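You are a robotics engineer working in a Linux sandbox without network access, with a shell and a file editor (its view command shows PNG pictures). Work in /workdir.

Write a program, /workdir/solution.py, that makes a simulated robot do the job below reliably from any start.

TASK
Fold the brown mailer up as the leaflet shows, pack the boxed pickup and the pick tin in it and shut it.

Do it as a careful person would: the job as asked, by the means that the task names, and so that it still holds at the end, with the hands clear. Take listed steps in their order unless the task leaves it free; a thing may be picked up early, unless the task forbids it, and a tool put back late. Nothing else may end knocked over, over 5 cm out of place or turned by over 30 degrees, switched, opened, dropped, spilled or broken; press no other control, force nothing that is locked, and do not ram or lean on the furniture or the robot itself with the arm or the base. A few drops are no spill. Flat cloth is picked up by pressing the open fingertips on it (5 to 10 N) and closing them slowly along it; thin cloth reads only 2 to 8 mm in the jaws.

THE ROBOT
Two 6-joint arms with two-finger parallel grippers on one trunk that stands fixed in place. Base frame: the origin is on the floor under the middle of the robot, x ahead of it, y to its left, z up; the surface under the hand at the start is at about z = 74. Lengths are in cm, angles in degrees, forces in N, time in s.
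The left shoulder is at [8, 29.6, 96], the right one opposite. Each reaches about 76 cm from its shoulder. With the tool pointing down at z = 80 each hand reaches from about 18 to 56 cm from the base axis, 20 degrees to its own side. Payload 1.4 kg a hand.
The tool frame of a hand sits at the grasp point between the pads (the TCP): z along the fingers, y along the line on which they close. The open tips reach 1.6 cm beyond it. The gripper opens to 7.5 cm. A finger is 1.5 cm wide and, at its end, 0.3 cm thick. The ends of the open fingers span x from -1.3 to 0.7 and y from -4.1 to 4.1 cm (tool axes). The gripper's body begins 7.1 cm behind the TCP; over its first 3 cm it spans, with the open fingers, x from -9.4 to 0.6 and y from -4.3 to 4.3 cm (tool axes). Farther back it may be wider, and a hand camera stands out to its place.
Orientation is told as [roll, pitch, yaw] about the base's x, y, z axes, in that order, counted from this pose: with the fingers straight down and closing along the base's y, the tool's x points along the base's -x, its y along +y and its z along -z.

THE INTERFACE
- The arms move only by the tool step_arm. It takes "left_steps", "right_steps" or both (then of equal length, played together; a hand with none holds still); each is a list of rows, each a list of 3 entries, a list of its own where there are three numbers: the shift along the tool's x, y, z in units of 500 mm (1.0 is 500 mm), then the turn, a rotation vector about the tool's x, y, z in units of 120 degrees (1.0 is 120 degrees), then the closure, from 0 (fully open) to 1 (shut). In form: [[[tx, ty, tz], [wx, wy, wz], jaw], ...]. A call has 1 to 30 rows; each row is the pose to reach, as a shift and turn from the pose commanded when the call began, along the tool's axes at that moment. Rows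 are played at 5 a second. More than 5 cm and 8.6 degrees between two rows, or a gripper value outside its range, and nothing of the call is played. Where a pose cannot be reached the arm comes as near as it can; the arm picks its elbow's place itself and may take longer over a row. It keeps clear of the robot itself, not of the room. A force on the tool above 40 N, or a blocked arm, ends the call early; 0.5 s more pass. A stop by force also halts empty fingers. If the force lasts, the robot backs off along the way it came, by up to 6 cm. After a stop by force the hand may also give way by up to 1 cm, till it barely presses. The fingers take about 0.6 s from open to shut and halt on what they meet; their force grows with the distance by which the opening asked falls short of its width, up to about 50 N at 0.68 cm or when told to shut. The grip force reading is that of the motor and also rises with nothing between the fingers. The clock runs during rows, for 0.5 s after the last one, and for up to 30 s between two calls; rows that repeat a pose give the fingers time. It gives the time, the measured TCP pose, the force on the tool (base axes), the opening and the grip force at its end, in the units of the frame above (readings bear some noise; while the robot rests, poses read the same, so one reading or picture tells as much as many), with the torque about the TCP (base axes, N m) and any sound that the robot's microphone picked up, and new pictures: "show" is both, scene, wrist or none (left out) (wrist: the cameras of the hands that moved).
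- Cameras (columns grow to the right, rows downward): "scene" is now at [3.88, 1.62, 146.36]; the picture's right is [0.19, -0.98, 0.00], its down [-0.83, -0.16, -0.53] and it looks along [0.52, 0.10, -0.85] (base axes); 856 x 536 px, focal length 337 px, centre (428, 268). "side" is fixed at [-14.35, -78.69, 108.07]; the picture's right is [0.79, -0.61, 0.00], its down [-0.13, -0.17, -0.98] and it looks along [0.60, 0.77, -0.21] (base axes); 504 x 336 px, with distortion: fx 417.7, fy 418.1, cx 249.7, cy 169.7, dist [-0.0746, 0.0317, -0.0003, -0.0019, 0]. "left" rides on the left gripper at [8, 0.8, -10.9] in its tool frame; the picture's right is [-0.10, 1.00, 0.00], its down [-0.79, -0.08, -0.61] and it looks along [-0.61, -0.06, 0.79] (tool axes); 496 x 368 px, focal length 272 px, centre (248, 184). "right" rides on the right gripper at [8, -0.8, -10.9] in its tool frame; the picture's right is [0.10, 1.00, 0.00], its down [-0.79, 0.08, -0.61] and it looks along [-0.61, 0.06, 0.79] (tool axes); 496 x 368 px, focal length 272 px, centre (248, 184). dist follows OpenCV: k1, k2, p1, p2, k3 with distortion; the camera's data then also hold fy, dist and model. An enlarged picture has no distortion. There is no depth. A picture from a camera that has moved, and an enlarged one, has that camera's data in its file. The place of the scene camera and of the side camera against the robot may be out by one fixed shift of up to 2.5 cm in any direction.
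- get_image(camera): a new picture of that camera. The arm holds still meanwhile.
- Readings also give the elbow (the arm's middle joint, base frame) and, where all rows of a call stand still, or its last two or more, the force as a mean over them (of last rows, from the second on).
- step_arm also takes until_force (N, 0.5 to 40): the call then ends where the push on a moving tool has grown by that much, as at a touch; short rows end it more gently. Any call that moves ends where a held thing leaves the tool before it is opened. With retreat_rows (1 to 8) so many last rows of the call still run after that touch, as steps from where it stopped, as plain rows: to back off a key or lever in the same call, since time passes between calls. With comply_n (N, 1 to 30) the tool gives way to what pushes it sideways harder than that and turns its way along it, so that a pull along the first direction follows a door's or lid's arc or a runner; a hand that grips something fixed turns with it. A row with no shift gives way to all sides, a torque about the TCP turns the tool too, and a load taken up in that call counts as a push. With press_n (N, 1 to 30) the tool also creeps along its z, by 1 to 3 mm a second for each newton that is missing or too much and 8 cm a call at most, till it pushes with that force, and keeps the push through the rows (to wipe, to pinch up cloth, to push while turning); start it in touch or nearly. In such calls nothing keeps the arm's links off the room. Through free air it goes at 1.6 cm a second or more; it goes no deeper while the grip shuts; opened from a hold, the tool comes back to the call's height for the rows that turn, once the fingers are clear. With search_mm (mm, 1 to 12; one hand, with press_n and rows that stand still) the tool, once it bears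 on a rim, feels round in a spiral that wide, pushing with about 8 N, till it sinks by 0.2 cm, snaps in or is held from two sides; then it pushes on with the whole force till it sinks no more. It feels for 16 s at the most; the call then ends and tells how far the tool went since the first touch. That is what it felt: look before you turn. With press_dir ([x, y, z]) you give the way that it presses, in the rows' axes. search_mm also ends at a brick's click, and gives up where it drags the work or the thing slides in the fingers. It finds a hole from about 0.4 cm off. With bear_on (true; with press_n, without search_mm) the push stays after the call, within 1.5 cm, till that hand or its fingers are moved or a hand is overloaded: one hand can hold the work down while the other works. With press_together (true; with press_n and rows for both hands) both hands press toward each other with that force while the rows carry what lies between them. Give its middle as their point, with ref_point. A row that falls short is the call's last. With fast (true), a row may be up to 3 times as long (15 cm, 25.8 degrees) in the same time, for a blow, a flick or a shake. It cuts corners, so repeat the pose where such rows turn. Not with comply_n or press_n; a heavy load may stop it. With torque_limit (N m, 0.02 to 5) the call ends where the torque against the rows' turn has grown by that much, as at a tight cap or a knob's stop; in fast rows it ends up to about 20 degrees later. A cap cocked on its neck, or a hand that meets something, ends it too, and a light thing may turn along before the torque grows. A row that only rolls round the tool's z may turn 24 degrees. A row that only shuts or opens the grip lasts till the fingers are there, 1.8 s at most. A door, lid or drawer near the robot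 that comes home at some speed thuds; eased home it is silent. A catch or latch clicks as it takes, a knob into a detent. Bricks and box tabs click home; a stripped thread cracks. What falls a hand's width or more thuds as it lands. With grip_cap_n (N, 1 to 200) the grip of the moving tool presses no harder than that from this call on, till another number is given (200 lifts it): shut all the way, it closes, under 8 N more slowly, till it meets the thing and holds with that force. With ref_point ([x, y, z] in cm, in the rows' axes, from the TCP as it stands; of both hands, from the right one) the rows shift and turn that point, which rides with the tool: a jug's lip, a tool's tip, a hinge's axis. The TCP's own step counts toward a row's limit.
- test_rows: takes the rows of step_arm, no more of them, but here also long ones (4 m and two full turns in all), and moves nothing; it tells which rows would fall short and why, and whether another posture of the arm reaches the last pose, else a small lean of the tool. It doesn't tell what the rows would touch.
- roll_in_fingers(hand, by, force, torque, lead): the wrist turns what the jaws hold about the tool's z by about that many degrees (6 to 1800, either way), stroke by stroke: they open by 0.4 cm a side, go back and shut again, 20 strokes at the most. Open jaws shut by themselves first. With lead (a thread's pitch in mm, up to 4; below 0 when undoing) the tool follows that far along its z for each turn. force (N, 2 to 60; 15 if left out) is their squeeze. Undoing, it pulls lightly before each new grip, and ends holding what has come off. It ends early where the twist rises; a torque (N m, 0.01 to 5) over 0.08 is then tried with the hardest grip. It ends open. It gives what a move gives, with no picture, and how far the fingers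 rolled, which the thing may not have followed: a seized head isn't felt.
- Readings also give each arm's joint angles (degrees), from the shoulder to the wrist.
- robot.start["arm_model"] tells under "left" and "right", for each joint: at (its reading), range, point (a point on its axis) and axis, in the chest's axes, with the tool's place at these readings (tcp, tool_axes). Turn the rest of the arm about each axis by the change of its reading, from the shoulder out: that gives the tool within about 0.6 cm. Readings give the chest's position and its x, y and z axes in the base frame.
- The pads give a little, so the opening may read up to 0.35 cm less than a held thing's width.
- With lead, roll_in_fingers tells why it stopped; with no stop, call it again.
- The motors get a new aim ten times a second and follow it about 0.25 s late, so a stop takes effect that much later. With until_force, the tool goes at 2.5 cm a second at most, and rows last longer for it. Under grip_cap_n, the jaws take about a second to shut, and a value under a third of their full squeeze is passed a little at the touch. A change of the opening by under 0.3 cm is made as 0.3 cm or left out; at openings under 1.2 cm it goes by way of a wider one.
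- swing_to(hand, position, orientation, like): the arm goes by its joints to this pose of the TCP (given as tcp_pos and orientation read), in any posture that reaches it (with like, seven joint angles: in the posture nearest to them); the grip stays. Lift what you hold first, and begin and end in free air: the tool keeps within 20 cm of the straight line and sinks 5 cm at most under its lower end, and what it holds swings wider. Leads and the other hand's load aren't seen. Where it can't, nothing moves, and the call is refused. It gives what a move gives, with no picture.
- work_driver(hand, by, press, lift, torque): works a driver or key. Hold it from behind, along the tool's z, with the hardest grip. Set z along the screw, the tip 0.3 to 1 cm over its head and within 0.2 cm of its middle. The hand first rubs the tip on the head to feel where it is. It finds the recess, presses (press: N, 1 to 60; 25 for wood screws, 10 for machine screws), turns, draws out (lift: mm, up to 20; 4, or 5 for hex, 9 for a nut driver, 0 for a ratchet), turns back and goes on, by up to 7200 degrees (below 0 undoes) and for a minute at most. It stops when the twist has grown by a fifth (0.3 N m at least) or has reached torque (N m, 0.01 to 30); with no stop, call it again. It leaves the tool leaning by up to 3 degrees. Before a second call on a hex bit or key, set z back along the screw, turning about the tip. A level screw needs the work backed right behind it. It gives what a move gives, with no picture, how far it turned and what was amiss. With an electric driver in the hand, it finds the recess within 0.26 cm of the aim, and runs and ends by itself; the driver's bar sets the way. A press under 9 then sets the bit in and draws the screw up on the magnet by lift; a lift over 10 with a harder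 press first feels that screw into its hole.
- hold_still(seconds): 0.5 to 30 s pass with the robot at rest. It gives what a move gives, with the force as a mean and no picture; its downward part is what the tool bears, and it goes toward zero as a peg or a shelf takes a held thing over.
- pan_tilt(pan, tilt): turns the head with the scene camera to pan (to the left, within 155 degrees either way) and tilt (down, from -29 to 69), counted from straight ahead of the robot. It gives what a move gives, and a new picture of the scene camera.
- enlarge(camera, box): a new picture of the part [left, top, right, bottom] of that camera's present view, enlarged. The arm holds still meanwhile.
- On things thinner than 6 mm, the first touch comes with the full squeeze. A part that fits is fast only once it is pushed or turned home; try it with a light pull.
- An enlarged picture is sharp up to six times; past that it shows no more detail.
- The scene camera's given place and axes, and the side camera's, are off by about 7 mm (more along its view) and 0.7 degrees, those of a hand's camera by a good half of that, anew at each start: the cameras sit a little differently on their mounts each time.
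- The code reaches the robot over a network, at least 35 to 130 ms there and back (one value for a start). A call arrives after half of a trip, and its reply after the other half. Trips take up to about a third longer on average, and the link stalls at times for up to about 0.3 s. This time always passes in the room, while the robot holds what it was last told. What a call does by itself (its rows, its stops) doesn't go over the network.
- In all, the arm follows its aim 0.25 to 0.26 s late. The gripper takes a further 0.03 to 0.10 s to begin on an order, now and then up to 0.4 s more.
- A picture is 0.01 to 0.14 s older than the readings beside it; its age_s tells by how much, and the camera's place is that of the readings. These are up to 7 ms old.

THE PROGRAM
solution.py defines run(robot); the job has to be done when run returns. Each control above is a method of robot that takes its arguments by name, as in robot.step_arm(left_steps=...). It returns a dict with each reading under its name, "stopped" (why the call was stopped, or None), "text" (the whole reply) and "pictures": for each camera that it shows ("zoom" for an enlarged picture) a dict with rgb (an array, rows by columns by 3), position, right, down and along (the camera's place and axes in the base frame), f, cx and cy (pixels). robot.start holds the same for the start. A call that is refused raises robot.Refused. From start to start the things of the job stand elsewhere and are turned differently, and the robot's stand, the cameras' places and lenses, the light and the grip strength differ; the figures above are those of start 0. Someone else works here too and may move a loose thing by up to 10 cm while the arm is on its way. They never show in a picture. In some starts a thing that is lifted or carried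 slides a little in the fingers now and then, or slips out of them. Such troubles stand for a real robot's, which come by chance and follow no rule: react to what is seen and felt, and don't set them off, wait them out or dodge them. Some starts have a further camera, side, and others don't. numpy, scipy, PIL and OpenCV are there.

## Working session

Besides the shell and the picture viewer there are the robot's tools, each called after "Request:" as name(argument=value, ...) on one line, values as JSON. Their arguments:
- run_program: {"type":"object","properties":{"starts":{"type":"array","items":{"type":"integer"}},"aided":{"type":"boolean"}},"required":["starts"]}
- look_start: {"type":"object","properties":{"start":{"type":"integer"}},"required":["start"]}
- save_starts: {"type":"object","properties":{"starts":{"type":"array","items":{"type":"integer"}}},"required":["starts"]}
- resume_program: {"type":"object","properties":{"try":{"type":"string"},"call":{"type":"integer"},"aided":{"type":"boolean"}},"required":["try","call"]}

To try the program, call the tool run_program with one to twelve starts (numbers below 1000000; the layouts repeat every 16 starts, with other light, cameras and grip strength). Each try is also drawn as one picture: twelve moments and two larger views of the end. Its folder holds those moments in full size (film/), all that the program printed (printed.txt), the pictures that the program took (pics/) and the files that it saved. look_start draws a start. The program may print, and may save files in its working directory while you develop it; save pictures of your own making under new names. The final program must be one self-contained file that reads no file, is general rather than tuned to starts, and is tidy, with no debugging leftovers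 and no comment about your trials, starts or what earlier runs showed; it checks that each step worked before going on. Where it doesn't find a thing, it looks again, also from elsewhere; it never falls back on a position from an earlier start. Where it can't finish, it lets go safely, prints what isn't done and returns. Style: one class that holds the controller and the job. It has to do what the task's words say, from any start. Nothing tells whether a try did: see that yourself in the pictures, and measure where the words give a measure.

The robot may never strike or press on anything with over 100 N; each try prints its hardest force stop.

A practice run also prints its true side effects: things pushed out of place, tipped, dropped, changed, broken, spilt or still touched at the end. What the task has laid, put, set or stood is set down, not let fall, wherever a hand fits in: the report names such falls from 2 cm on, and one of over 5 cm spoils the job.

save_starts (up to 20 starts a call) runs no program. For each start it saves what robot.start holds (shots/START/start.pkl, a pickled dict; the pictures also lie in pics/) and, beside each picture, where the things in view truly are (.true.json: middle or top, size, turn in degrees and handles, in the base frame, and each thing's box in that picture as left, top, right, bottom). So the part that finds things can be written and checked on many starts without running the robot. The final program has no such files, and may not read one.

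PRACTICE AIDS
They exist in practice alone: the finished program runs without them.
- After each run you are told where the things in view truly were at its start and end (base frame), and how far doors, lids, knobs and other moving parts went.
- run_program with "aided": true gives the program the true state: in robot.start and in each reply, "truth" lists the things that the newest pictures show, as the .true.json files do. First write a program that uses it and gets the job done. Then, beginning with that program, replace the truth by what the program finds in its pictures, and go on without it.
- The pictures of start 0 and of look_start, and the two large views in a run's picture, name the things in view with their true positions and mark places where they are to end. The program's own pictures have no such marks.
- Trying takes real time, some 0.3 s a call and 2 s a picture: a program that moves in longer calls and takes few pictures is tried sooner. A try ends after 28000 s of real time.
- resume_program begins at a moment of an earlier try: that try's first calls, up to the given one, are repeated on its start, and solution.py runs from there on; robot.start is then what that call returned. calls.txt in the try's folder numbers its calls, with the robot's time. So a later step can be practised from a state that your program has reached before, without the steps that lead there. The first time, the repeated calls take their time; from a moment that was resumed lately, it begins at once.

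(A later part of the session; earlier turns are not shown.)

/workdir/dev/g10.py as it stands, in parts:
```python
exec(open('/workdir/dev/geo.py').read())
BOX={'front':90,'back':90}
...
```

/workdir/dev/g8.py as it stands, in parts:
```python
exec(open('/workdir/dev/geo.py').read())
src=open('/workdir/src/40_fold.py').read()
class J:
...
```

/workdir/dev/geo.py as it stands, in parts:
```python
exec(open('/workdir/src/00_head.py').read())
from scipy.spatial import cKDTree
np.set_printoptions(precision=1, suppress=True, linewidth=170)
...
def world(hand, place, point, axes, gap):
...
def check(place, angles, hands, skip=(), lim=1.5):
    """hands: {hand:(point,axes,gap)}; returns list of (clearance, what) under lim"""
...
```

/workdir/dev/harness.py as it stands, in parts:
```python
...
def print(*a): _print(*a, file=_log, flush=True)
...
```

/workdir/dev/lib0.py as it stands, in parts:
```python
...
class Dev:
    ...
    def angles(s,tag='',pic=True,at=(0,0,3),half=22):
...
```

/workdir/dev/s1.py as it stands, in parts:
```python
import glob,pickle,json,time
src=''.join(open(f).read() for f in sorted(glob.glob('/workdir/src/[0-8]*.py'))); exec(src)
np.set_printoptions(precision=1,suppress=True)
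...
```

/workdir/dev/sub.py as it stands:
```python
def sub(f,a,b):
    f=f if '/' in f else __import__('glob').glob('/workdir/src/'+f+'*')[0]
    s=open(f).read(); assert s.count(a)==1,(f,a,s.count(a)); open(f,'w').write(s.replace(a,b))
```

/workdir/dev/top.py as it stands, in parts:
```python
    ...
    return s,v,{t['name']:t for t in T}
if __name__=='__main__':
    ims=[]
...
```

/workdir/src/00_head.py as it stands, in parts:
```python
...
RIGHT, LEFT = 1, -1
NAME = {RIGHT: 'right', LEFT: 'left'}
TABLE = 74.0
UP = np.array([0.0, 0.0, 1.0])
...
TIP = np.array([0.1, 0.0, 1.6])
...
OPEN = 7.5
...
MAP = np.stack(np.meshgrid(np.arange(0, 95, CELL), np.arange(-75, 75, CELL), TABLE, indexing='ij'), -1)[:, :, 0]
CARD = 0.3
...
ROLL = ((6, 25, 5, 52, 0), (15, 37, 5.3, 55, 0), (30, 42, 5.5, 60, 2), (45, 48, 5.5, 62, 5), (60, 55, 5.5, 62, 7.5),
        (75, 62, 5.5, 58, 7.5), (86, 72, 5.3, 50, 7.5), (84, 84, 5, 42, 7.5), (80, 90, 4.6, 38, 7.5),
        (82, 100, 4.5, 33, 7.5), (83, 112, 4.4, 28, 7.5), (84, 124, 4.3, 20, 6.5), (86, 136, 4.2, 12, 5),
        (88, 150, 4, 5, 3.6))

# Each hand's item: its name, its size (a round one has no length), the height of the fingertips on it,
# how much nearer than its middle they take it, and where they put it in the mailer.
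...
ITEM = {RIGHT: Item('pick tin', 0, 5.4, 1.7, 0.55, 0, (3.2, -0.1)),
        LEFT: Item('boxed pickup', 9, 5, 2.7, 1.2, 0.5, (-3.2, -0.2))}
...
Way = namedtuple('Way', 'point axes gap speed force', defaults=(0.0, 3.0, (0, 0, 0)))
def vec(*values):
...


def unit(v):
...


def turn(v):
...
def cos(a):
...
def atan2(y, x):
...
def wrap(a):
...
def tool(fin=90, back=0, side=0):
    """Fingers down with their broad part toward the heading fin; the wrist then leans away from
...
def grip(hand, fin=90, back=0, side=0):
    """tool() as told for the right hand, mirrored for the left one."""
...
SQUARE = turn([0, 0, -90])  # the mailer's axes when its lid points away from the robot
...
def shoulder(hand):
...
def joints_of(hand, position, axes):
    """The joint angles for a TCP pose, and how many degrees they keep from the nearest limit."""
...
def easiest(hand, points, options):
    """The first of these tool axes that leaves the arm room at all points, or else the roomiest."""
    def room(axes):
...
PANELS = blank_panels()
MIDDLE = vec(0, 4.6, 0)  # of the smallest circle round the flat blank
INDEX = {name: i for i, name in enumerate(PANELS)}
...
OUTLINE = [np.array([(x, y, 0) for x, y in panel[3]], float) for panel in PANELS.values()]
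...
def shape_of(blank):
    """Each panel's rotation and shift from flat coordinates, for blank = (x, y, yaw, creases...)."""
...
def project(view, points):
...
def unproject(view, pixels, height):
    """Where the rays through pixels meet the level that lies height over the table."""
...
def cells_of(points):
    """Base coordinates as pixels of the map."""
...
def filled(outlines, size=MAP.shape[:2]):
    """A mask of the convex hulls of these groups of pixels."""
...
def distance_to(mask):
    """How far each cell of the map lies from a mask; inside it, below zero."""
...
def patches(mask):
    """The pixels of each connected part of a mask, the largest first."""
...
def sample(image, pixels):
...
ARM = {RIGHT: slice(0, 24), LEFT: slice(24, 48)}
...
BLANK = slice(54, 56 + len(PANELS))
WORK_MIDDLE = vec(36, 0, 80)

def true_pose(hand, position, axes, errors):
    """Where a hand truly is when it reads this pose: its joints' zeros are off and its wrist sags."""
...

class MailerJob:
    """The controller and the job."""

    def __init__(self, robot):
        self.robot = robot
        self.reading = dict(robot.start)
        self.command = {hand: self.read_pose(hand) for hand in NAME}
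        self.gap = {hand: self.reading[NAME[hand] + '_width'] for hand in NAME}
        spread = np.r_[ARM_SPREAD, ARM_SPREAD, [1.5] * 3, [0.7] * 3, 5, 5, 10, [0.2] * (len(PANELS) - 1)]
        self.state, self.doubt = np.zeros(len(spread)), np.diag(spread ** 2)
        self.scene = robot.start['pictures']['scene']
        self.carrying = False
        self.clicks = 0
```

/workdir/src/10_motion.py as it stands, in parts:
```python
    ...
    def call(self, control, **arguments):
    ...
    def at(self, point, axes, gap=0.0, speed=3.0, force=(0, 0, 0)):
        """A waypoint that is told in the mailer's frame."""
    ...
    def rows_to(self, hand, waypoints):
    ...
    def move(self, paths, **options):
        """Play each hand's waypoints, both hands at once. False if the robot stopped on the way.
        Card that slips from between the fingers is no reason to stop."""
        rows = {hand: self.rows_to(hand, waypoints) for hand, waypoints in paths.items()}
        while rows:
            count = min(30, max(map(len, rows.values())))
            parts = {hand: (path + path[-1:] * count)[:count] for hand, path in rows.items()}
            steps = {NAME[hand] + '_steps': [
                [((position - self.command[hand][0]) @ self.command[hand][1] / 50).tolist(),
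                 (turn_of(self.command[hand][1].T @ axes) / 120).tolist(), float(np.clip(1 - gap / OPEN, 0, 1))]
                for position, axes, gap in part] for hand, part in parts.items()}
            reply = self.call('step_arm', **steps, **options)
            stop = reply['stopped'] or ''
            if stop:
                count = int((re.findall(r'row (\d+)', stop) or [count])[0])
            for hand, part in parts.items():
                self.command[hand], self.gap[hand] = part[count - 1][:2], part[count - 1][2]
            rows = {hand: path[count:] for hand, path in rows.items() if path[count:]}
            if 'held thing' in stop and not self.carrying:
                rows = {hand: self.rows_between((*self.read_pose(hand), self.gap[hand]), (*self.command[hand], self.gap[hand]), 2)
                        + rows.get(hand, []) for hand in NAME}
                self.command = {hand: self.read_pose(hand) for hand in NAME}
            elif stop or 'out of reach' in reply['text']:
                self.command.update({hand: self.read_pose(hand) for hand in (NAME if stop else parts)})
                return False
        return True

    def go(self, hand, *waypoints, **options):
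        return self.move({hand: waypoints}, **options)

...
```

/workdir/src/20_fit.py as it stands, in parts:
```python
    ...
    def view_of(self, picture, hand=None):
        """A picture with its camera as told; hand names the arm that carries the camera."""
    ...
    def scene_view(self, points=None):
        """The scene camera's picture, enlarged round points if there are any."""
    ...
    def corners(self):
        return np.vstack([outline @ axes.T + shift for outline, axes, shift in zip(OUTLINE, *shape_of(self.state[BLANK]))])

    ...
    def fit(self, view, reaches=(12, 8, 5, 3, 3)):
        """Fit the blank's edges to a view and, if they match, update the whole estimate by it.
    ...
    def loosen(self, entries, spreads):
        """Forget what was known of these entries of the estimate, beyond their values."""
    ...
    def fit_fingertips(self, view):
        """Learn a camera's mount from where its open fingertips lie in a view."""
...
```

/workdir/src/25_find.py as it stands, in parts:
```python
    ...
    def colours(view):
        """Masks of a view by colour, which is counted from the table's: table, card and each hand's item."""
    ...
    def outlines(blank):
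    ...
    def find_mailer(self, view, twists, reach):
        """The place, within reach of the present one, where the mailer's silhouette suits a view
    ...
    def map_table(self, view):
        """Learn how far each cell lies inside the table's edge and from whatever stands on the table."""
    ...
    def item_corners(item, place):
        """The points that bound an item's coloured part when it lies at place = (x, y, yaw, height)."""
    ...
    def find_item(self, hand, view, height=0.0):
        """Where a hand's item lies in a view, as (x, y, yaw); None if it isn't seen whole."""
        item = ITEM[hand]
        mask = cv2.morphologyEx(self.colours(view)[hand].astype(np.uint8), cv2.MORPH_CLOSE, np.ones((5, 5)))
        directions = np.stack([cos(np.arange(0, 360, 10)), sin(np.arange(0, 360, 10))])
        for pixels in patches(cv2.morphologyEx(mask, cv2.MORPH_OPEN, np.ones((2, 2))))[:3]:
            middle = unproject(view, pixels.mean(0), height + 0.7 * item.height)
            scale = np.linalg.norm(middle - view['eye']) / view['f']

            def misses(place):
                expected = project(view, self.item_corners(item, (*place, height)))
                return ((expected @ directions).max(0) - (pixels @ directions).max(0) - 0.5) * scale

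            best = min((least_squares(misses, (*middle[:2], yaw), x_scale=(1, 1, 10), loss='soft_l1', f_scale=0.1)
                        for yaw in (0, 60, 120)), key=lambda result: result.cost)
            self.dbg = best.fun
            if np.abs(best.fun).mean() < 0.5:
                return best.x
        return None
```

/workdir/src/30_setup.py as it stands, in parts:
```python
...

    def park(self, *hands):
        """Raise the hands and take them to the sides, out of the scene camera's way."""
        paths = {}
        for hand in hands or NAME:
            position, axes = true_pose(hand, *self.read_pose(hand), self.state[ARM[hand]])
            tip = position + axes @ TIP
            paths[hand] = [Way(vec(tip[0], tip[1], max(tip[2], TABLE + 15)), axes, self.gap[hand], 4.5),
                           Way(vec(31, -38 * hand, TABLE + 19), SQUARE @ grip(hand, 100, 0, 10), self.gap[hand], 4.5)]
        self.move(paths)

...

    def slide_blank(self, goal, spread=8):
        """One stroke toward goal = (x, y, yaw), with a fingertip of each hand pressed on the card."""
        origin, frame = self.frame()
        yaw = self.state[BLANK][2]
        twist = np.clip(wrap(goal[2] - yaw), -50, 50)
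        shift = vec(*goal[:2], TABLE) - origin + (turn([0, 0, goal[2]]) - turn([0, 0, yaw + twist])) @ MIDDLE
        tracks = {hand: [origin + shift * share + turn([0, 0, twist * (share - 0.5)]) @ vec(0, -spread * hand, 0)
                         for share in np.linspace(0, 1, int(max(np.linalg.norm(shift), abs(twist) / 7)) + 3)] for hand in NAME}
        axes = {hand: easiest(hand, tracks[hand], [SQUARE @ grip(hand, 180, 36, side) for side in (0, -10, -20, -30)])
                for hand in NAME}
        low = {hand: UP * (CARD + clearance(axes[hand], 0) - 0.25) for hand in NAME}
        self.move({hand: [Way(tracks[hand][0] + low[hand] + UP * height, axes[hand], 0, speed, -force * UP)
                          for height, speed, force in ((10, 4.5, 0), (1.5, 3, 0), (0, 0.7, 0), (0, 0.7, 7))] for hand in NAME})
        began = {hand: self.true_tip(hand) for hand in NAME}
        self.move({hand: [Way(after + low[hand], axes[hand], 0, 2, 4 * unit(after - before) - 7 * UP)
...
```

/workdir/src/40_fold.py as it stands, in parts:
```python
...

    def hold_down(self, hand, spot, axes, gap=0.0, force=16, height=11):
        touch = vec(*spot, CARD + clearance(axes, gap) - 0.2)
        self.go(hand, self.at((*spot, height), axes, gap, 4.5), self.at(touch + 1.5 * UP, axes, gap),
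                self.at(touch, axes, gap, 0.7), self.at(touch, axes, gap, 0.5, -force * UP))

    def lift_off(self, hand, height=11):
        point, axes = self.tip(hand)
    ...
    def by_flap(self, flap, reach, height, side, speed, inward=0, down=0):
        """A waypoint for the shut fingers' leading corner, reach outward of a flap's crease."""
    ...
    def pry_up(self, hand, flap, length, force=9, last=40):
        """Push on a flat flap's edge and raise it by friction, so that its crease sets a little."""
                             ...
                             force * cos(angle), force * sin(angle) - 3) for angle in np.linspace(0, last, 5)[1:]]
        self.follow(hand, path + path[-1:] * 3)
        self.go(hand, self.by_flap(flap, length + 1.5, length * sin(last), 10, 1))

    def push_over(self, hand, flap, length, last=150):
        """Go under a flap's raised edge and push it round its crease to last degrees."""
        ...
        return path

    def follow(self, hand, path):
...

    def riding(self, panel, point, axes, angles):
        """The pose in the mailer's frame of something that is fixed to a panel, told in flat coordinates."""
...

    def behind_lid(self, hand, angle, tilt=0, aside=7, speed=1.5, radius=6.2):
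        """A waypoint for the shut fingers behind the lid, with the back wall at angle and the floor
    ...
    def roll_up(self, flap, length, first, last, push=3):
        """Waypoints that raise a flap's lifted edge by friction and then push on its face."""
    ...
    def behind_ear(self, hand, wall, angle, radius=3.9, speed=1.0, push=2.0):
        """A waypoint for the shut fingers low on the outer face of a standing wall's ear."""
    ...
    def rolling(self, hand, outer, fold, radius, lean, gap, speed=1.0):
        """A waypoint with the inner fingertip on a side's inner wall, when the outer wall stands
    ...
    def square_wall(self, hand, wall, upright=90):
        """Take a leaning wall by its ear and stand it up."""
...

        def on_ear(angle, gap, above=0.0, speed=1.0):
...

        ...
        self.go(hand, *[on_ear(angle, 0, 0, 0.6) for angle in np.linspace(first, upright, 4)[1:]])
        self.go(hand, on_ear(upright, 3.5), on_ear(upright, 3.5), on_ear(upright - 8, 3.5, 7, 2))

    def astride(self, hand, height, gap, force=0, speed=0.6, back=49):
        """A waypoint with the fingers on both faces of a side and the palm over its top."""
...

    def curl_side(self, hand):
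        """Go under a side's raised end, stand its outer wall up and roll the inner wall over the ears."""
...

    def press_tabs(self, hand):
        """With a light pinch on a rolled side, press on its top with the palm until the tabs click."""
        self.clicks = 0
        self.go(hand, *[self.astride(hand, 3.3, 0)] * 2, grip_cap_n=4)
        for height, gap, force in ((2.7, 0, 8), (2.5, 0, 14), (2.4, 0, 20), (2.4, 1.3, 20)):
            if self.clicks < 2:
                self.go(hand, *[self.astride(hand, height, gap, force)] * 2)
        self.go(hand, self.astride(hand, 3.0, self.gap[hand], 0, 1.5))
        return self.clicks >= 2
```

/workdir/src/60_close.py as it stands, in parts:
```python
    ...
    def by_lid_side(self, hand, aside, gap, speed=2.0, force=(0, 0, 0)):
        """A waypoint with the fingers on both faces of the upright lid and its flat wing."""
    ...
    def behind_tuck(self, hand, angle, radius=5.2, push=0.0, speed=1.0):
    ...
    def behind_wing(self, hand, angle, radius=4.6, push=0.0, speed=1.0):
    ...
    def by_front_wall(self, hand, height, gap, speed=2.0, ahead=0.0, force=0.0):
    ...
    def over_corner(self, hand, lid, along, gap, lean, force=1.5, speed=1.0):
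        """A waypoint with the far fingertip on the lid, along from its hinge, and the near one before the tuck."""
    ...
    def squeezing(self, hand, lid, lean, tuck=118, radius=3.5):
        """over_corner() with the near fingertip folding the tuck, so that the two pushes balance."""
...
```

View /tmp/a.png

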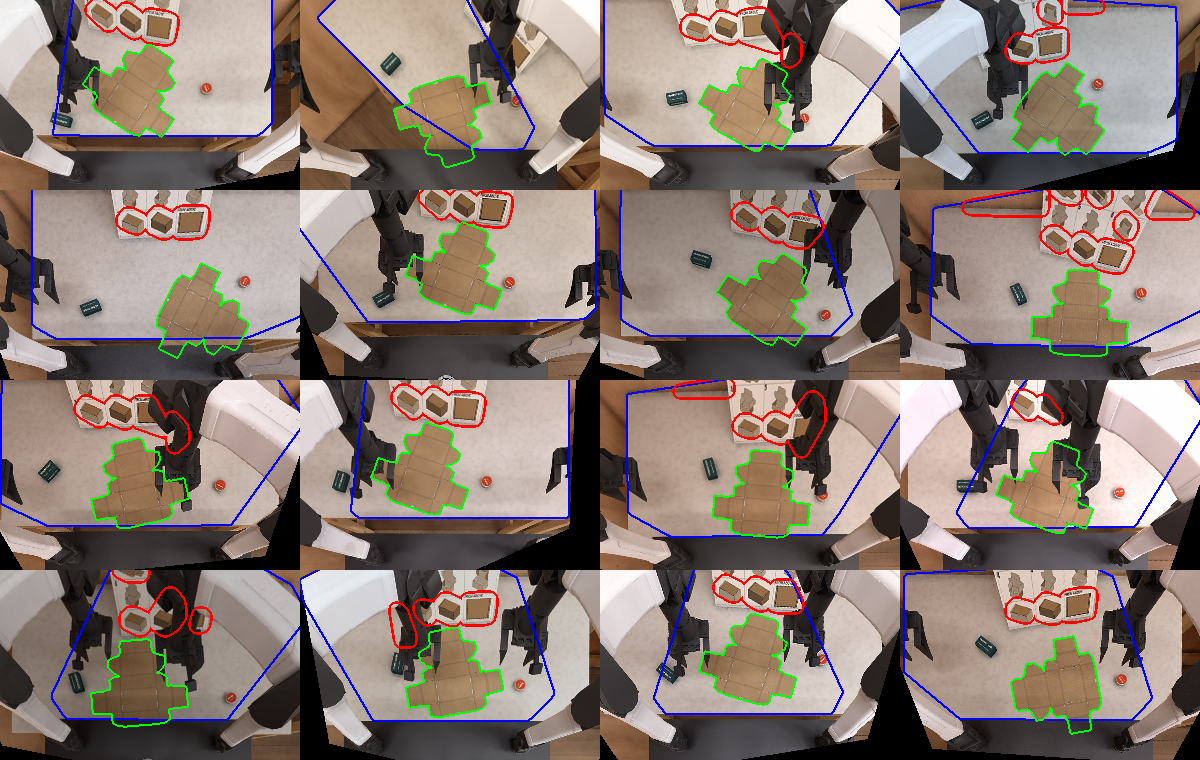

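```bash
cd /workdir; python3 - <<'E'
exec(open('dev/sub.py').read())
sub('00','''class MailerJob:
    """The controller and the job."""
''','''class Upset(Exception):
    """A step has gone wrong; a fresh look and another try may mend it."""


class Unfinished(Exception):
    """The job can't be finished; it carries what isn't done."""


class MailerJob:
    """The controller and the job."""
''')
sub('00','''        self.clicks = 0''','''        self.clicks = 0
        self.support = self.room = None''')
sub('10','''        """Play each hand's waypoints, both hands at once. False if the robot stopped on the way.
        Card that slips from between the fingers is no reason to stop."""''','''        """Play each hand's waypoints, both hands at once. Card that slips from between the fingers
        is no reason to stop."""''')
sub('10','''                return False
        return True
''','''                raise Upset(stop or 'a pose is out of reach')
''')
sub('10','''        return self.move({hand: waypoints}, **options)''','''        self.move({hand: waypoints}, **options)''')
sub('20','''        return np.vstack([outline @ axes.T + shift for outline, axes, shift in zip(OUTLINE, *shape_of(self.state[BLANK]))])''','''        return np.vstack(self.outlines(self.state[BLANK]))''')
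sub('25','''            def misses(place):
                expected = project(view, self.item_corners(item, (*place, height)))
                return ((expected @ directions).max(0) - (pixels @ directions).max(0) - 0.5) * scale
''','''            def misses(place):
                expected = project(view, self.item_corners(item, (*place, height)))
                beyond = ((expected @ directions).max(0) - (pixels @ directions).max(0) - 0.5) * scale
                return beyond - np.clip(np.median(beyond), -0.1, 2 * scale)
''')
sub('25','''            if np.abs(best.fun).mean() < 0.5:''','''            if np.abs(best.fun).mean() < 0.4:''')
s=open('src/30_setup.py').read()
a=s.index('    def park('); b=s.index('    def slide_blank(')
s=s[:a]+'''    def move_away(self, goals):
        """Raise the hands, then take them to these waypoints."""
        paths = {}
        for hand, goal in goals.items():
            position, axes = true_pose(hand, *self.read_pose(hand), self.state[ARM[hand]])
            tip = position + axes @ TIP
            paths[hand] = [Way(vec(tip[0], tip[1], max(tip[2], TABLE + 13)), axes, self.gap[hand], 4.5), goal]
        self.move(paths, grip_cap_n=200)

    def stand_back(self):
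        """Take the hands out of the scene camera's view of the table."""
        self.move_away({hand: Way(vec(32, -46 * hand, TABLE + 28), SQUARE @ grip(hand, 70, 30, 0), OPEN, 4.5) for hand in NAME})

    def park(self, *hands):
        """Take the hands to the mailer's sides, where their cameras see it."""
        origin = self.frame()[0]
        self.move_away({hand: Way(vec(np.clip(origin[0] - 3, 30, 40), origin[1] - 27 * hand, TABLE + 15),
                                  SQUARE @ grip(hand, 168, 10, 0), OPEN, 4.5) for hand in hands or NAME})

    def survey(self):
        """Find the flat blank, the table's edges and what stands on the table."""
        self.stand_back()
        for pan in (0, 30, -30):
            self.scene = self.call('pan_tilt', pan=pan, tilt=62)['pictures']['scene']
            view = self.view_of(self.scene)
            self.state[BLANK][:3] = 38, 0, 0
            self.state[BLANK][:3], score = self.find_mailer(view, range(0, 360, 5), 36)
            self.loosen(PLACE, (5, 5, 10))
            if score > 0.35 and self.fit(self.scene_view(self.corners()), WIDE):
                self.map_table(self.view_of(self.scene))
                return
        raise Unfinished('the mailer was not found')

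    def calibrate(self):
        """Look at the flat blank from many poses, to learn how the hands are off."""
        middle = vec(*np.clip(self.state[BLANK][:2], (34, -7), (40, 7)), TABLE)
        for (ahead, aside, height), *orientation in SIGHTS:
            self.move({hand: [Way(middle + (ahead, -aside * hand, height), SQUARE @ grip(hand, *orientation), OPEN, 4.5)]
                       for hand in NAME})
            for hand in NAME:
                view = self.wrist_view(hand)
                self.fit_fingertips(view)
                self.fit(view, WIDE)

    def plan(self):
        """Choose the leading hand and two places for the mailer: a near one to raise the back wall,
        and a farther one for the rest. The table has to bear the fingertips, and the hands need room."""
        def lack(field, need, place, points):
            spots = vec(*place[:2], 0) + np.pad(points, ((0, 0), (0, 1))) @ SQUARE.T
            return max(0, need - np.nan_to_num(sample(field, cells_of(spots)[None]), nan=-9).min())

        def cost(option):
            hand, near, far = option
            lacks = (lack(self.support, 1.6, near, [(5 * hand, -8), (18.5 * hand, 0), (-22.5 * hand, 0)]),
                     lack(self.support, 2, far, [(25, 0), (-25, 0), (9, -6), (-9, -6)]),
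                     lack(self.room, 1.5, near, [(x, 29.7) for x in (-7, 0, 7)] + [(14, 21), (-14, 21)]),
                     lack(self.room, 0, near, [(x * hand, 28) for x in range(10, 36, 5)]),
                     lack(self.room, 0, far, [(x, 17) for x in range(-35, 36, 5)]))
            return 10 * sum(lacks) + abs(near[0] - 32.5) + 0.5 * far[0] + 0.3 * abs(near[1]) + 0.5 * (hand == LEFT)

        return min(((hand, vec(x, y, -90), vec(far, y, -90)) for hand in NAME for x in np.arange(28.5, 39, 0.5)
                    for y in range(-12, 13, 2) for far in (38, 40) if far >= x), key=cost)

    def bring_to(self, goal, spread):
        """Slide the mailer until it lies at goal = (x, y, yaw), if it isn't about there."""
        def arrived():
            miss = goal - self.state[BLANK][:3]
            return abs(miss[0]) < 1.2 and abs(miss[1]) < 2 and abs(wrap(miss[2])) < 4

        self.achieve('the mailer is not in reach', arrived, self.slide_blank, goal, spread, tries=9)

'''+s[b:]
s=s.replace('''    def slide_blank(self, goal, spread=8):''','''    def slide_blank(self, goal, spread):''')
s=s.replace('''        twist = np.clip(wrap(goal[2] - yaw), -50, 50)
        shift = vec(*goal[:2], TABLE) - origin + (turn([0, 0, goal[2]]) - turn([0, 0, yaw + twist])) @ MIDDLE
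''','''        twist = wrap(goal[2] - yaw)
        twist = np.clip(twist + np.clip(twist, -2, 2), -50, 50)
        shift = vec(*goal[:2], TABLE) - origin + (turn([0, 0, goal[2]]) - turn([0, 0, yaw + twist])) @ MIDDLE
        shift += unit(shift) * min(1.2, np.linalg.norm(shift))
''')
s=s.replace('''        began = {''','''        self.glance()
        began = {''')
s+='''        self.loosen(PLACE, (1.5, 1.5, 4))
'''
open('src/30_setup.py','w').write(s)
sub('00','''# Each hand's item''','''# Where the hands look at the flat blank from: the fingertips' place (ahead, aside, up) and grip()'s angles.
SIGHTS = (((2, 17, 12), 90, 0, 0), ((2, 15, 11), 90, 20, 45), ((-2, 15, 11), 130, 35, 0), ((-5, 14, 12), 175, 30, 0),
          ((6, 16, 9), 90, 15, 10), ((0, 14, 13), 90, 50, 10), ((-2, 15, 12), 170, 25, -40))
WIDE = (40, 40, 25, 15, 8, 4, 3, 3)  # how many pixels away a fit seeks edges, round by round

# Each hand's item''')
sub('00','''WORK_MIDDLE =''','''PLACE = np.arange(54, 57)
WORK_MIDDLE =''')

s=open('src/40_fold.py').read()
a=s.index('    def push_over('); b=s.index('    def riding(')
s=s[:a]+s[b:]
s=s.replace("self.follow(hand, path + path[-1:] * 3)\n        self.go(hand, self.by_flap(flap, length + 1.5","self.go(hand, *path, *path[-1:] * 3)\n        self.go(hand, self.by_flap(flap, length + 1.5")
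s=s.replace('''self.at(touch, axes, gap, 0.5, -force * UP))
''','''self.at(touch, axes, gap, 0.5, -force * UP))
        self.glance()
''')
s=s[:s.index('    def curl_side(')]+'''    def press_tabs(self, hand):
        """With a light pinch on a rolled side, press on its top with the palm, which clicks the tabs home."""
        self.go(hand, *[self.astride(hand, 3.3, 0)] * 2, grip_cap_n=4)
        for height, gap, force in ((2.7, 0, 8), (2.5, 0, 14), (2.4, 0, 20), (2.4, 1.3, 20)):
            self.go(hand, *[self.astride(hand, height, gap, force)] * 2)
        self.go(hand, self.astride(hand, 3.0, 1.3, 0, 1.5))

    def reaching(self, hand, points, fin, back, side):
        """The least backward lean, from back on, at which a hand reaches these points of the mailer's frame."""
        origin, frame = self.frame()
        points = [origin + frame @ point for point in points]
        return next((lean for lean in range(back, 50, 3) if min(
            joints_of(hand, point - frame @ grip(hand, fin, lean, side) @ TIP, frame @ grip(hand, fin, lean, side))[1]
            for point in points) > 12), 50)

    def get_under_lid(self, hand):
        """Pry a wing up a little and slide the fingers under it."""
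        back = self.reaching(-hand, [vec(0.5 * hand, 18.5, z) for z in (0, 8)], 90, 25, 15)
        self.hold_down(-hand, (0.5 * hand, 18.5), grip(-hand, 90, back, 15), height=8)
        back = self.reaching(hand, [vec(13 * hand, 18.7, z) for z in (0, 6)], 90, 18, -5)
        flap = (vec(8.2 * hand, 18.7, 0), vec(hand, 0, 0), lambda side: grip(hand, 90, back, side))
        self.go(hand, self.by_flap(flap, 7, 6, 0, 4.5))
        for _ in range(3):
            self.pry_up(hand, flap, 5.85)
            if self.raised(hand, ('wing', hand), 12) > 6:
                break
        self.go(hand, self.by_flap(flap, 7, 1.5, 40, 2), self.by_flap(flap, 6.8, 0.1, 40, 0.7),
                self.by_flap(flap, 4.4, 0.1, 52, 0.7), self.by_flap(flap, 4.7, 0.1, 55, 0.7))
        self.go(-hand, *self.lift_off(-hand, 5))

    def raise_back(self, hand):
        """Tilt the floor against the held front wall, so that that crease sets too; then sweep the
        back wall over in two goes, for the holding hand has to get out of the lid's way."""
        self.get_under_lid(hand)
        self.hold_down(-hand, (5 * hand, -8), grip(-hand, 180, 30, 15), height=5)
        tilting = [self.behind_lid(hand, min(10, tilt / 2), tilt, 9) for tilt in (8, 15, 22, 30, 38, 45)]
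        self.go(hand, self.behind_lid(hand, 2, 5, 12.3, 1), self.behind_lid(hand, 3, 6, 9, 1), *tilting)
        self.wait(8)
        self.go(hand, *tilting[-2::-1])
        self.go(-hand, *self.lift_off(-hand, 7))
        self.expect({'front': 20, 'back': 10, 'lid': 3})
        self.hold_down(-hand, (4 * hand, -2), grip(-hand, 180, 28, -14), height=7)
        self.go(hand, *[self.behind_lid(hand, angle, 0, 9) for angle in range(15, 101, 10)])
        self.wait(4)
        self.go(hand, *[self.behind_lid(hand, angle, 0, 9) for angle in (90, 75, 60, 48)])
        self.go(-hand, *self.lift_off(-hand, 7))
        self.expect({'back': 52})
        self.hold_down(-hand, (-18.5 * hand, 0), grip(-hand, 180, 38, 0), OPEN, 22, 7)
        sweep = [self.behind_lid(hand, angle, 0, np.interp(angle, (55, 100), (9, 6))) for angle in range(55, 146, 10)]
        self.go(hand, *sweep)
        self.wait(10)
        self.go(hand, *sweep[-2:1:-1], self.behind_lid(hand, 72, aside=17))
        self.move({each: self.lift_off(each) for each in NAME})
        self.expect({'back': 82, 'lid': 0})

    def raise_front(self, hand):
        self.hold_down(-hand, (-1.5 * hand, 2), grip(-hand, 180, 38, -4), 0, 18)
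        flap = (vec(2 * hand, -5.64, 0), vec(0, -1, 0), lambda side: grip(hand, 180, 33, -side))
        path = self.roll_up(flap, 6.81, self.angle('front') + 3, 143)
        self.go(hand, self.by_flap(flap, 7.5, 9, 5, 4.5), self.by_flap(flap, 7.5, 1.0, 5, 1.5), *path)
        self.wait(10)
        self.go(hand, *path[-2:4:-1])
        for each in (hand, -hand):
            self.go(each, *self.lift_off(each))
        self.expect({'front': 82})

    def fold_ears(self, hand):
        self.hold_down(-hand, (-4 * hand, -1), grip(-hand, 180, 20, 0), 0, 20, 13)
        for wall in ('back', 'front'):
            ear = (wall + ' ear', hand)
            if self.angle(ear) > EAR_IN:
                continue
            outside = self.behind_ear(hand, wall, -22, 7, 3, 0)
            self.go(hand, outside._replace(point=outside.point + (0, -3 * hand, 9), speed=4.5), outside,
                    self.behind_ear(hand, wall, -25, push=0), *[self.behind_ear(hand, wall, angle) for angle in range(5, 156, 15)])
            self.wait(6)
            back = [self.behind_ear(hand, wall, angle, push=0) for angle in (140, 120, 100, 80, 65)]
            self.go(hand, *back, back[-1]._replace(point=back[-1].point + (0, -7 * hand, 5), speed=3))
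            self.expect({ear: 88})
        for each in (hand, -hand):
            self.go(each, *self.lift_off(each, 13))

    def fold_side(self, hand):
        """Go under a side's end, stand its outer wall up, roll the inner wall over the ears and lock it."""
        first = not self.side_locked(-hand)
        self.hold_down(-hand, (-4.3 * hand if first else -3 * hand, 0), grip(-hand, 90, 30, 12 if first else 4), 0, 20, 13)
        for wall in ('front', 'back'):
            if self.angle(wall) < 82:
                self.square_wall(hand, wall)
        flap = (vec(16.3 * hand, 0, 0), vec(hand, 0, 0), lambda side: grip(hand, 90, 15, side))
        self.go(hand, self.by_flap(flap, 8, 9, 0, 4.5))
        for _ in range(3):
            self.pry_up(hand, flap, 7.28, 9, 52)
            if self.raised(hand, ('inner', hand), 14) > 6:
                break
        self.go(hand, self.by_flap(flap, 8.5, 1.5, 40, 2), self.by_flap(flap, 8.2, 0.1, 40, 0.7), self.by_flap(flap, 5.5, 0.1, 48, 0.7),
                *[self.rolling(hand, *stage) for stage in ROLL[:12]], grip_cap_n=20)
        self.go(-hand, *self.lift_off(-hand, 6), self.at((-9 * hand, -2, 14), grip(-hand, 130, 30, 10)))
        self.go(hand, *[self.rolling(hand, *stage) for stage in ROLL[12:]])
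        self.go(hand, *[self.astride(hand, height, gap, back=28) for height, gap in
                        ((2.6, 3.6), (1.9, 3.2), (1.8, 2.4), (1.8, 1.7), (1.8, 1.0), (1.8, 0)) for _ in range(2)])
        self.go(hand, self.astride(hand, 2.5, 1.8, back=28), self.astride(hand, 3.3, 1.6))
        self.expect({(part, hand): 90 for part in ('outer', 'top', 'inner')})
        if first:
            self.go(hand, *[self.astride(hand, 3.3, 0)] * 2, grip_cap_n=12)
            for wall in ('front', 'back'):
                self.square_wall(-hand, wall, 93)
        self.press_tabs(hand)
        self.go(hand, *[self.astride(hand, height, 1, 0, speed)._replace(gap=3) for height, speed in ((3.3, 1.5), (11, 2))])
        self.expect({'front': 90, 'back': 90})

    def side_locked(self, hand):
        return self.angle(('outer', hand)) > 80 and self.angle(('top', hand)) + self.angle(('inner', hand)) > 165
'''
s=s.replace('''        self.go(hand, on_ear(upright, 3.5), on_ear(upright, 3.5), on_ear(upright - 8, 3.5, 7, 2))
''','''        self.go(hand, on_ear(upright, 3.5), on_ear(upright, 3.5), on_ear(upright - 8, 3.5, 7, 2))
        self.expect({wall: upright - 9})
''')
open('src/40_fold.py','w').write(s)
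sub('00','''HINGE =''','''EAR_IN = 75
HINGE =''')
s=open('src/60_close.py').read()
s+='''
    def fold_tuck(self, hand):
        """Fold the tuck flap, but not so far that it loses its spring: that is what keeps the lid shut."""
        self.go(-hand, self.by_lid_side(-hand, 18, 4, 4.5), self.by_lid_side(-hand, 7.1, 4))
        self.go(-hand, *[self.by_lid_side(-hand, 7.1, 0)] * 2, grip_cap_n=40)
        behind = self.behind_tuck(hand, -18, speed=2)
        self.go(hand, behind._replace(point=behind.point + (-3, -16 * hand, 4), speed=4.5),
                behind._replace(point=behind.point + 3 * UP), behind)
        for angle in range(10, 131, 15):
            push = np.interp(angle, (10, 50, 100), (4, 5, 4))
            self.move({hand: [self.behind_tuck(hand, angle, push=push)],
                       -hand: [self.by_lid_side(-hand, 7.1, 0, force=vec(0, 0.7 * push * cos(angle), 0))]})
        self.wait(8)
        back = [self.behind_tuck(hand, angle) for angle in (110, 90, 70, 55)]
        self.move({hand: back + [back[-1]._replace(point=back[-1].point + (0, -10 * hand, 3), speed=3)],
                   -hand: [self.by_lid_side(-hand, 7.1, 0)]})
        self.go(-hand, *[self.by_lid_side(-hand, 7.1, 3)] * 3, self.by_lid_side(-hand, 18, 3))
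        self.expect({'tuck': 76})

    def fold_wing(self, hand):
        self.go(-hand, self.by_front_wall(-hand, 12, 3, 4.5, -3), self.by_front_wall(-hand, 8.3, 3), self.by_front_wall(-hand, 4.8, 3))
        self.go(-hand, *[self.by_front_wall(-hand, 4.8, 0)] * 2, grip_cap_n=25)
        self.go(-hand, self.by_front_wall(-hand, 4.8, 0, force=6))
        outside = self.behind_wing(hand, -22, 8, speed=3)
        self.go(hand, outside._replace(point=outside.point + (0, -3 * hand, 3), speed=4.5), outside, self.behind_wing(hand, -22),
                *[self.behind_wing(hand, angle, push=1 + angle / 60) for angle in range(5, 171, 15)])
        self.wait(10)
        back = [self.behind_wing(hand, angle) for angle in (150, 130, 110, 90, 70)]
        self.go(hand, *back, back[-1]._replace(point=back[-1].point + (0, -8 * hand, 3), speed=3))
        self.go(-hand, *[self.by_front_wall(-hand, 4.8, 3)] * 3, self.by_front_wall(-hand, 8.3, 3), self.by_front_wall(-hand, 12, 3, 3, -3))
        self.expect({('wing', hand): 95})

    def shut_lid(self, hand):
        """Lower the lid with the tuck flap squeezed in, so that it enters behind the front wall; then press it home."""
        above = self.over_corner(hand, -4, 14.5, 5.4, 0, 0, 3)
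        self.go(hand, above._replace(point=above.point + (-2, -14 * hand, 0), speed=4.5), above, grip_cap_n=20)
        self.go(hand, self.over_corner(hand, -4, 12, 5.4, 0, 2), self.over_corner(hand, -4, 11, 5.4, 0, 3),
                self.over_corner(hand, -3, 10, 5, 0, 4),
                *[self.squeezing(hand, lid, np.interp(lid, (0, 35, 62), (0, 3, -22)), 118, 4.1)
                  for lid in (2, 8, 16, 24, 35, 42, 48, 54, 58, 62)],
                *[self.over_corner(hand, lid, 6.2, gap, lean, force) for lid, gap, lean, force in
                  ((64, 5.5, -4, 4), (66, OPEN, 0, 4), (78, OPEN, 0, 4), (88, OPEN, 0, 5), (90, OPEN, 0, 10))])
        self.wait(10)
        self.go(hand, self.over_corner(hand, 80, 6.2, OPEN, 0, 0))
        self.go(hand, *self.lift_off(hand, 20))
        self.expect({'lid': 90, 'tuck': 90})
'''
open('src/60_close.py','w').write(s)
E
cat > src/27_look.py <<'E'

    def expect(self, angles, spread=8):
        """Take these creases to have come to these angles, more or less."""
        entries = [BLANK.start + 2 + INDEX[panel] for panel in angles]
        self.state[entries] = list(angles.values())
        self.loosen(entries, [spread] * len(entries))

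    def mailer_view(self):
        corners = self.corners()
        return self.scene_view(np.vstack([corners - (4, 4, 0), corners + (4, 4, 0)]))

    def glance(self):
        """Check in mid step that the mailer lies where it lay, and note how it has crept."""
        view = self.mailer_view()
        before, score = self.find_mailer(view, [0], 2)
        found, best = self.find_mailer(view, range(-30, 31, 5), 12)
        if best > score + 0.06:
            raise Upset('the mailer has moved')
        self.loosen(PLACE, (0.5, 0.5, 1.5))
        self.fit(view)

    def raised(self, hand, panel, angle):
        """How far a flap that a hand has just pried stays up."""
        return angle

    def look(self):
        pass
E
cat > src/50_pack.py <<'E'

    # ------------------------------------------------------------------ packing

    def locate(self, hand):
        """Where a hand's item lies: by the scene camera, or else by the cameras of the hands."""
        self.stand_back()
        place = self.find_item(hand, self.scene_view())
        for spot in ((30, 40), (45, 35), (30, 15), (42, 5)):
            if place is None:
                self.go(hand, Way(vec(spot[0], -spot[1] * hand, TABLE + 26), SQUARE @ grip(hand, 90, 20, 0), OPEN, 4.5))
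                place = self.find_item(hand, self.wrist_view(hand))
        if place is None:
            raise Unfinished(f'the {ITEM[hand].name} was not found')
        return place

    def on_item(self, hand, place):
        """The waypoint at which the open fingers stand round an item."""
        item = ITEM[hand]
        middle = vec(*place[:2], TABLE + item.grip_height)
        radial = atan2(*(middle - shoulder(hand))[1::-1])
        headings = place[2] + vec(0, 180) if item.length else radial + vec(0, 40, -40, 80, -80)
        options = [tool(fin, back) for back in (33, 20, 45) for fin in sorted(headings, key=lambda fin: abs(wrap(fin - radial)))]
        axes = easiest(hand, [middle, middle + 8 * UP], options)
        return Way(middle + item.nearer * unit(axes[:, 0] * (1, 1, 0)), axes, OPEN, 1.5)

    def pick_up(self, hand, place):
        """Take an item, with a look from just above it; returns the waypoint of the grip."""
        for _ in range(4):
            way = self.on_item(hand, place)
            self.go(hand, way._replace(point=way.point + 7 * UP - 2 * way.axes[:, 2], speed=4.5))
            place, before = self.find_item(hand, self.wrist_view(hand)), place
            if place is None:
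                raise Upset('the item is gone')
            if np.linalg.norm(place[:2] - before[:2]) < 2.5:
                break
        way = self.on_item(hand, place)
        self.go(hand, way._replace(point=way.point + 4 * UP, speed=3), way)
        self.go(hand, *[way._replace(gap=0)] * 3, grip_cap_n=15)
        if abs(self.width(hand) - ITEM[hand].width + 0.1) > 0.5:
            raise Upset('the grip missed')
        self.carrying = True
        return way._replace(gap=0)

    def set_down(self, hand, way):
        self.go(hand, way._replace(point=way.point + 1.7 * UP, speed=1.5), way._replace(speed=0.5))
        self.carrying = False
        way = way._replace(gap=self.width(hand) + 0.8)
        self.go(hand, way, way, way, way._replace(point=way.point + 3.5 * UP, speed=1.5))

    def clear_table(self, near, far):
        """Set the items aside where the blank or the hands would meet them."""
        for hand in NAME:
            work = [vec(*place[:2], 0) + SQUARE @ (x, y, 0) for place in (near, far) for x in (-36, 36) for y in (-20, 32)]
            away = distance_to(filled([cells_of(np.vstack([work, self.corners()]))]))

            def clear():
                return sample(away, cells_of(self.locate(hand)[:2])[None, None]) > ITEM[hand].length / 4 + 2

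            reach = np.linalg.norm((MAP - shoulder(hand))[..., :2], axis=2)
            costs = np.linalg.norm(MAP[..., :2] - (42, near[1] - 40 * hand), axis=2) + 10 * sum(np.maximum(lack, 0) for lack in (
                ITEM[hand].length / 4 + 4 - away, 6 - self.support, 9 - self.room, reach - 50, 32 - MAP[..., 0]))
            self.achieve(f'the {ITEM[hand].name} is in the way', clear, self.set_aside, hand, MAP.reshape(-1, 3)[costs.argmin()])

    def set_aside(self, hand, spot):
        held = self.pick_up(hand, self.locate(hand))
        aside = held._replace(point=vec(*spot[:2], held.point[2]), axes=tool(-20 * hand, atan2(-held.axes[2, 0], -held.axes[2, 2])))
        self.go(hand, held._replace(point=held.point + 1.7 * UP), aside._replace(point=aside.point + 1.7 * UP, speed=3))
        self.set_down(hand, aside)

    def packed(self, hand):
        origin, frame = self.frame()
        view = self.mailer_view()
        pixels = patches(self.colours(view)[hand])[:1]
        if not pixels:
            return False
        x, y, _ = (unproject(view, pixels[0].mean(0), ITEM[hand].height) - origin) @ frame
        return abs(x) < 7 and abs(y) < 4

    def pack(self, hand):
        """Carry an item low to the mailer's side, lift it in there, clear of the lid, and set it down."""
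        item = ITEM[hand]
        held = self.pick_up(hand, self.locate(hand))
        axes, (x, y), height = grip(hand, 90, atan2(-held.axes[2, 0], -held.axes[2, 2]), 0), item.berth, item.grip_height + CARD
        self.go(hand, held._replace(point=held.point + 1.7 * UP), self.at((20 * hand, -2, height + 1.5), axes),
                self.at((20 * hand, -2, height + 8.7), axes))
        self.glance()
        self.go(hand, self.at((x, -2, height + 8.7), axes), self.at((x, y, height + 8.2), axes))
        self.set_down(hand, self.at((x, y, height), axes))
        self.go(hand, self.at((x, y - 2, 12), axes, self.gap[hand], 2))
E
cat > src/70_job.py <<'E'

    # ------------------------------------------------------------------ the job

    def withdraw(self):
        """Let go of whatever the hands hold and draw them back along their fingers."""
        self.carrying = False
        for hand in NAME:
            position, axes = true_pose(hand, *self.read_pose(hand), self.state[ARM[hand]])
            here = Way(position + axes @ TIP, axes, min(OPEN, self.width(hand) + 1.5) if self.width(hand) > 0.15 else 0, 1.5)
            try:
                self.go(hand, here, here, here._replace(point=here.point - 7 * axes[:, 2] + UP))
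            except Upset:
                pass

    def achieve(self, trouble, done, step, *arguments, tries=4):
        """Do a step, and look, until it is done."""
        for _ in range(tries):
            if done():
                return
            try:
                step(*arguments)
            except Upset:
                self.withdraw()
            self.look()
        if not done():
            raise Unfinished(trouble)

    def prepare(self):
        self.survey()
        self.calibrate()
        self.lead, self.near, self.far = self.plan()
        self.clear_table(self.near, self.far)
        self.bring_to(self.near, 8)
        self.calibrate()
        self.clear_table(self.near, self.far)
        self.look()

    def stages(self):
        """What may be left undone, the test of it, and the step for it with its hand."""
        lead = self.lead
        yield 'the back wall is not up', lambda: self.angle('back') > 65, self.raise_back, lead
        yield 'the mailer is not in reach', lambda: self.state[BLANK][0] > self.far[0] - 1.5, self.slide_blank, self.far, 12
        yield 'the front wall is not up', lambda: self.angle('front') > 65, self.raise_front, lead
        for hand in (lead, -lead):
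            yield (f'the {NAME[hand]} ears are not in',
                   lambda: min(self.angle(('front ear', hand)), self.angle(('back ear', hand))) > EAR_IN, self.fold_ears, hand)
        for hand in (lead, -lead):
            yield f'the {NAME[hand]} side is not locked', lambda: self.side_locked(hand), self.fold_side, hand
        for hand in NAME:
            yield f'the {ITEM[hand].name} is not packed', lambda: self.packed(hand), self.pack, hand
        yield 'the tuck flap is not folded', lambda: self.angle('tuck') > 60, self.fold_tuck, RIGHT
        for hand in NAME:
            yield f'the {NAME[hand]} wing is not folded', lambda: self.angle(('wing', hand)) > 86, self.fold_wing, hand
        yield 'the lid is not shut', lambda: self.angle('lid') > 84, self.shut_lid, RIGHT
E
cat > dev/fake.py <<'E'
import glob,sys
exec(''.join(open(f).read() for f in sorted(glob.glob('/workdir/src/[0-8]*.py'))))
g=open('/workdir/dev/geo.py').read(); exec(g[g.index('from scipy'):])
class Fake(MailerJob):
    def __init__(s,place):
        s.state=np.zeros(BLANK.stop); s.doubt=np.eye(BLANK.stop); s.state[54:57]=place; s.gap={1:7.5,-1:7.5}; s.carrying=False; s.rows=[]
        s.command={h:(vec(32,-30*h,92),tool(0)) for h in NAME}; s.park(); s.rows=[]
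    def read_pose(s,h): return s.free.get(h,s.command[h]) if hasattr(s,'free') else s.command[h]
    def width(s,h): return ITEM[h].width if s.gap[h]==0 else s.gap[h]
    def wait(s,t): pass
    def glance(s): pass
    def locate(s,h): s.stand_back(); return vec(42,s.state[55]-44*h,-20*h)
    def wrist_view(s,h): pass
    def find_item(s,h,v): return vec(42,s.state[55]-44*h,-20*h)
    def move(s,paths,**o):
        rows={h:s.rows_to(h,[w._replace(force=(0,0,0)) for w in ws]) for h,ws in paths.items()}
        for i in range(max(map(len,rows.values()))):
            for h,r in rows.items(): p,a,g=r[min(i,len(r)-1)]; s.command[h]=p,a; s.gap[h]=g
            s.rows.append((s.state[BLANK].copy(),{h:(*s.command[h],s.gap[h]) for h in NAME},list(rows),sys._getframe(1).f_lineno if sys._getframe(1).f_code.co_name not in('go','move_away') else sys._getframe(2).f_lineno,sys._getframe(1).f_code.co_name if sys._getframe(1).f_code.co_name not in('go','move_away') else sys._getframe(2).f_code.co_name))
    def report(s,tag,lim=.8,panels=False):
        worst={}
        for b,hs,moving,line,fn in s.rows:
            o,F=vec(b[0],b[1],TABLE),turn([0,0,b[2]]); H={h:((p+a@TIP-o)@F,F.T@a,g) for h,(p,a,g) in hs.items()}
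            for c,w in check(b[:3],{n:b[2+INDEX[n]] for n in list(PANELS)[1:]},H,(),lim):
                k=w.split('[')[0]
                if not panels and not any(t in k for t in('ik','deck','table','hands')): continue
                if panels=='park' and fn not in('park','stand_back','hold_down') and not any(t in k for t in('ik','deck','table','hands')): continue
                if c<worst.get((fn,k),(9,))[0]: worst[fn,k]=c,w
            for h,v in H.items():
                p,r,*_=world(h,b[:3],*v); s.pts.append(np.c_[(p-o)@F,r])
        print(' ',tag,'; '.join('%s %s=%.1f'%(f,w,c) for (f,k),(c,w) in worst.items())); s.rows=[]
if __name__=='__main__':
    for near,far,y,lead in eval(sys.argv[1]):
        print(near,far,y,lead); d=Fake((near,y,-90)); d.pts=[]; d.lead=lead; d.far=vec(far,y,-90); P={}
        d.stand_back(); d.park(); d.report('stand')
        for t,done,step,*a in d.stages():
            if step==d.slide_blank: P['near']=np.vstack(d.pts); d.pts=[]
            step(*a)
            if step==d.slide_blank: d.state[54]=far
            d.park(); d.report(step.__name__+str(a[0]),panels='park' if len(sys.argv)>2 else False)
            if step==d.fold_side: P['far']=np.vstack(d.pts)
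        if len(sys.argv)>2:
            for k,p in P.items():
                z=p[:,2]-p[:,3]
                for lim in (2.5,3.7): q=p[z<lim]; print(k,'z<',lim,'X',(q[:,0]-q[:,3]).min().round(),(q[:,0]+q[:,3]).max().round(),'Y',(q[:,1]-q[:,3]).min().round(),(q[:,1]+q[:,3]).max().round())
                for lim in (10,25): print(k,'maxY z<',lim,[int(np.max((p[:,1]+p[:,3])[(z<lim)&(np.abs(p[:,0]-x)<2.5+p[:,3])],initial=-99)) for x in range(-40,41,5)])
E
time python3 dev/fake.py "[(32.5,38,0,1)]" 1
```

```text
32.5 38 0 1
  stand 
  raise_back1 raise_back R:table/body=-0.3; hold_down R:Rw/finger=-0.1; hold_down R:lid/tip=0.5
  slide_blank[ 38.   0. -90.] 
  raise_front1 hold_down L:tuck/arm=-0.7; hold_down L:lid/arm=-0.2; hold_down L:back/body=0.6; hold_down L:Lw/arm=0.7; raise_front hands:finger/body=-0.1
  fold_ears1 fold_ears hands:finger/finger=0.0
  fold_ears-1 fold_ears hands:finger/finger=0.0
  fold_side1 hold_down L:Lfe/body=0.0; park L:tuck/finger=0.3
  fold_side-1 hold_down R:tuck/finger=-0.1; hold_down R:lid/finger=-0.1; hold_down R:front/body=0.8; hold_down R:Rt/body=0.8; hold_down R:Ri/body=0.8
  pack1 
  pack-1 
  fold_tuck1 
  fold_wing1 
  fold_wing-1 
  shut_lid1 
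near z< 2.5 X -21.0 32.0 Y -8.0 28.0
near z< 3.7 X -35.0 34.0 Y -8.0 28.0
near maxY z< 10 [-99, 2, 2, 4, 4, 4, 13, 24, 24, 15, 26, 27, 27, 28, 28, 28, -99]
near maxY z< 25 [2, 3, 9, 9, 12, 17, 22, 24, 24, 26, 26, 27, 27, 28, 28, 28, 22]
far z< 2.5 X -28.0 28.0 Y -14.0 12.0
far z< 3.7 X -33.0 33.0 Y -15.0 19.0
far maxY z< 10 [6, 21, 21, 21, 18, 16, 9, 5, 4, 4, 9, 16, 18, 21, 21, 21, 6]
far maxY z< 25 [21, 21, 21, 21, 18, 16, 11, 8, 7, 7, 11, 16, 18, 21, 21, 21, 21]
real	1m51.893s
user	1m39.622s
sys	0m12.340s
```

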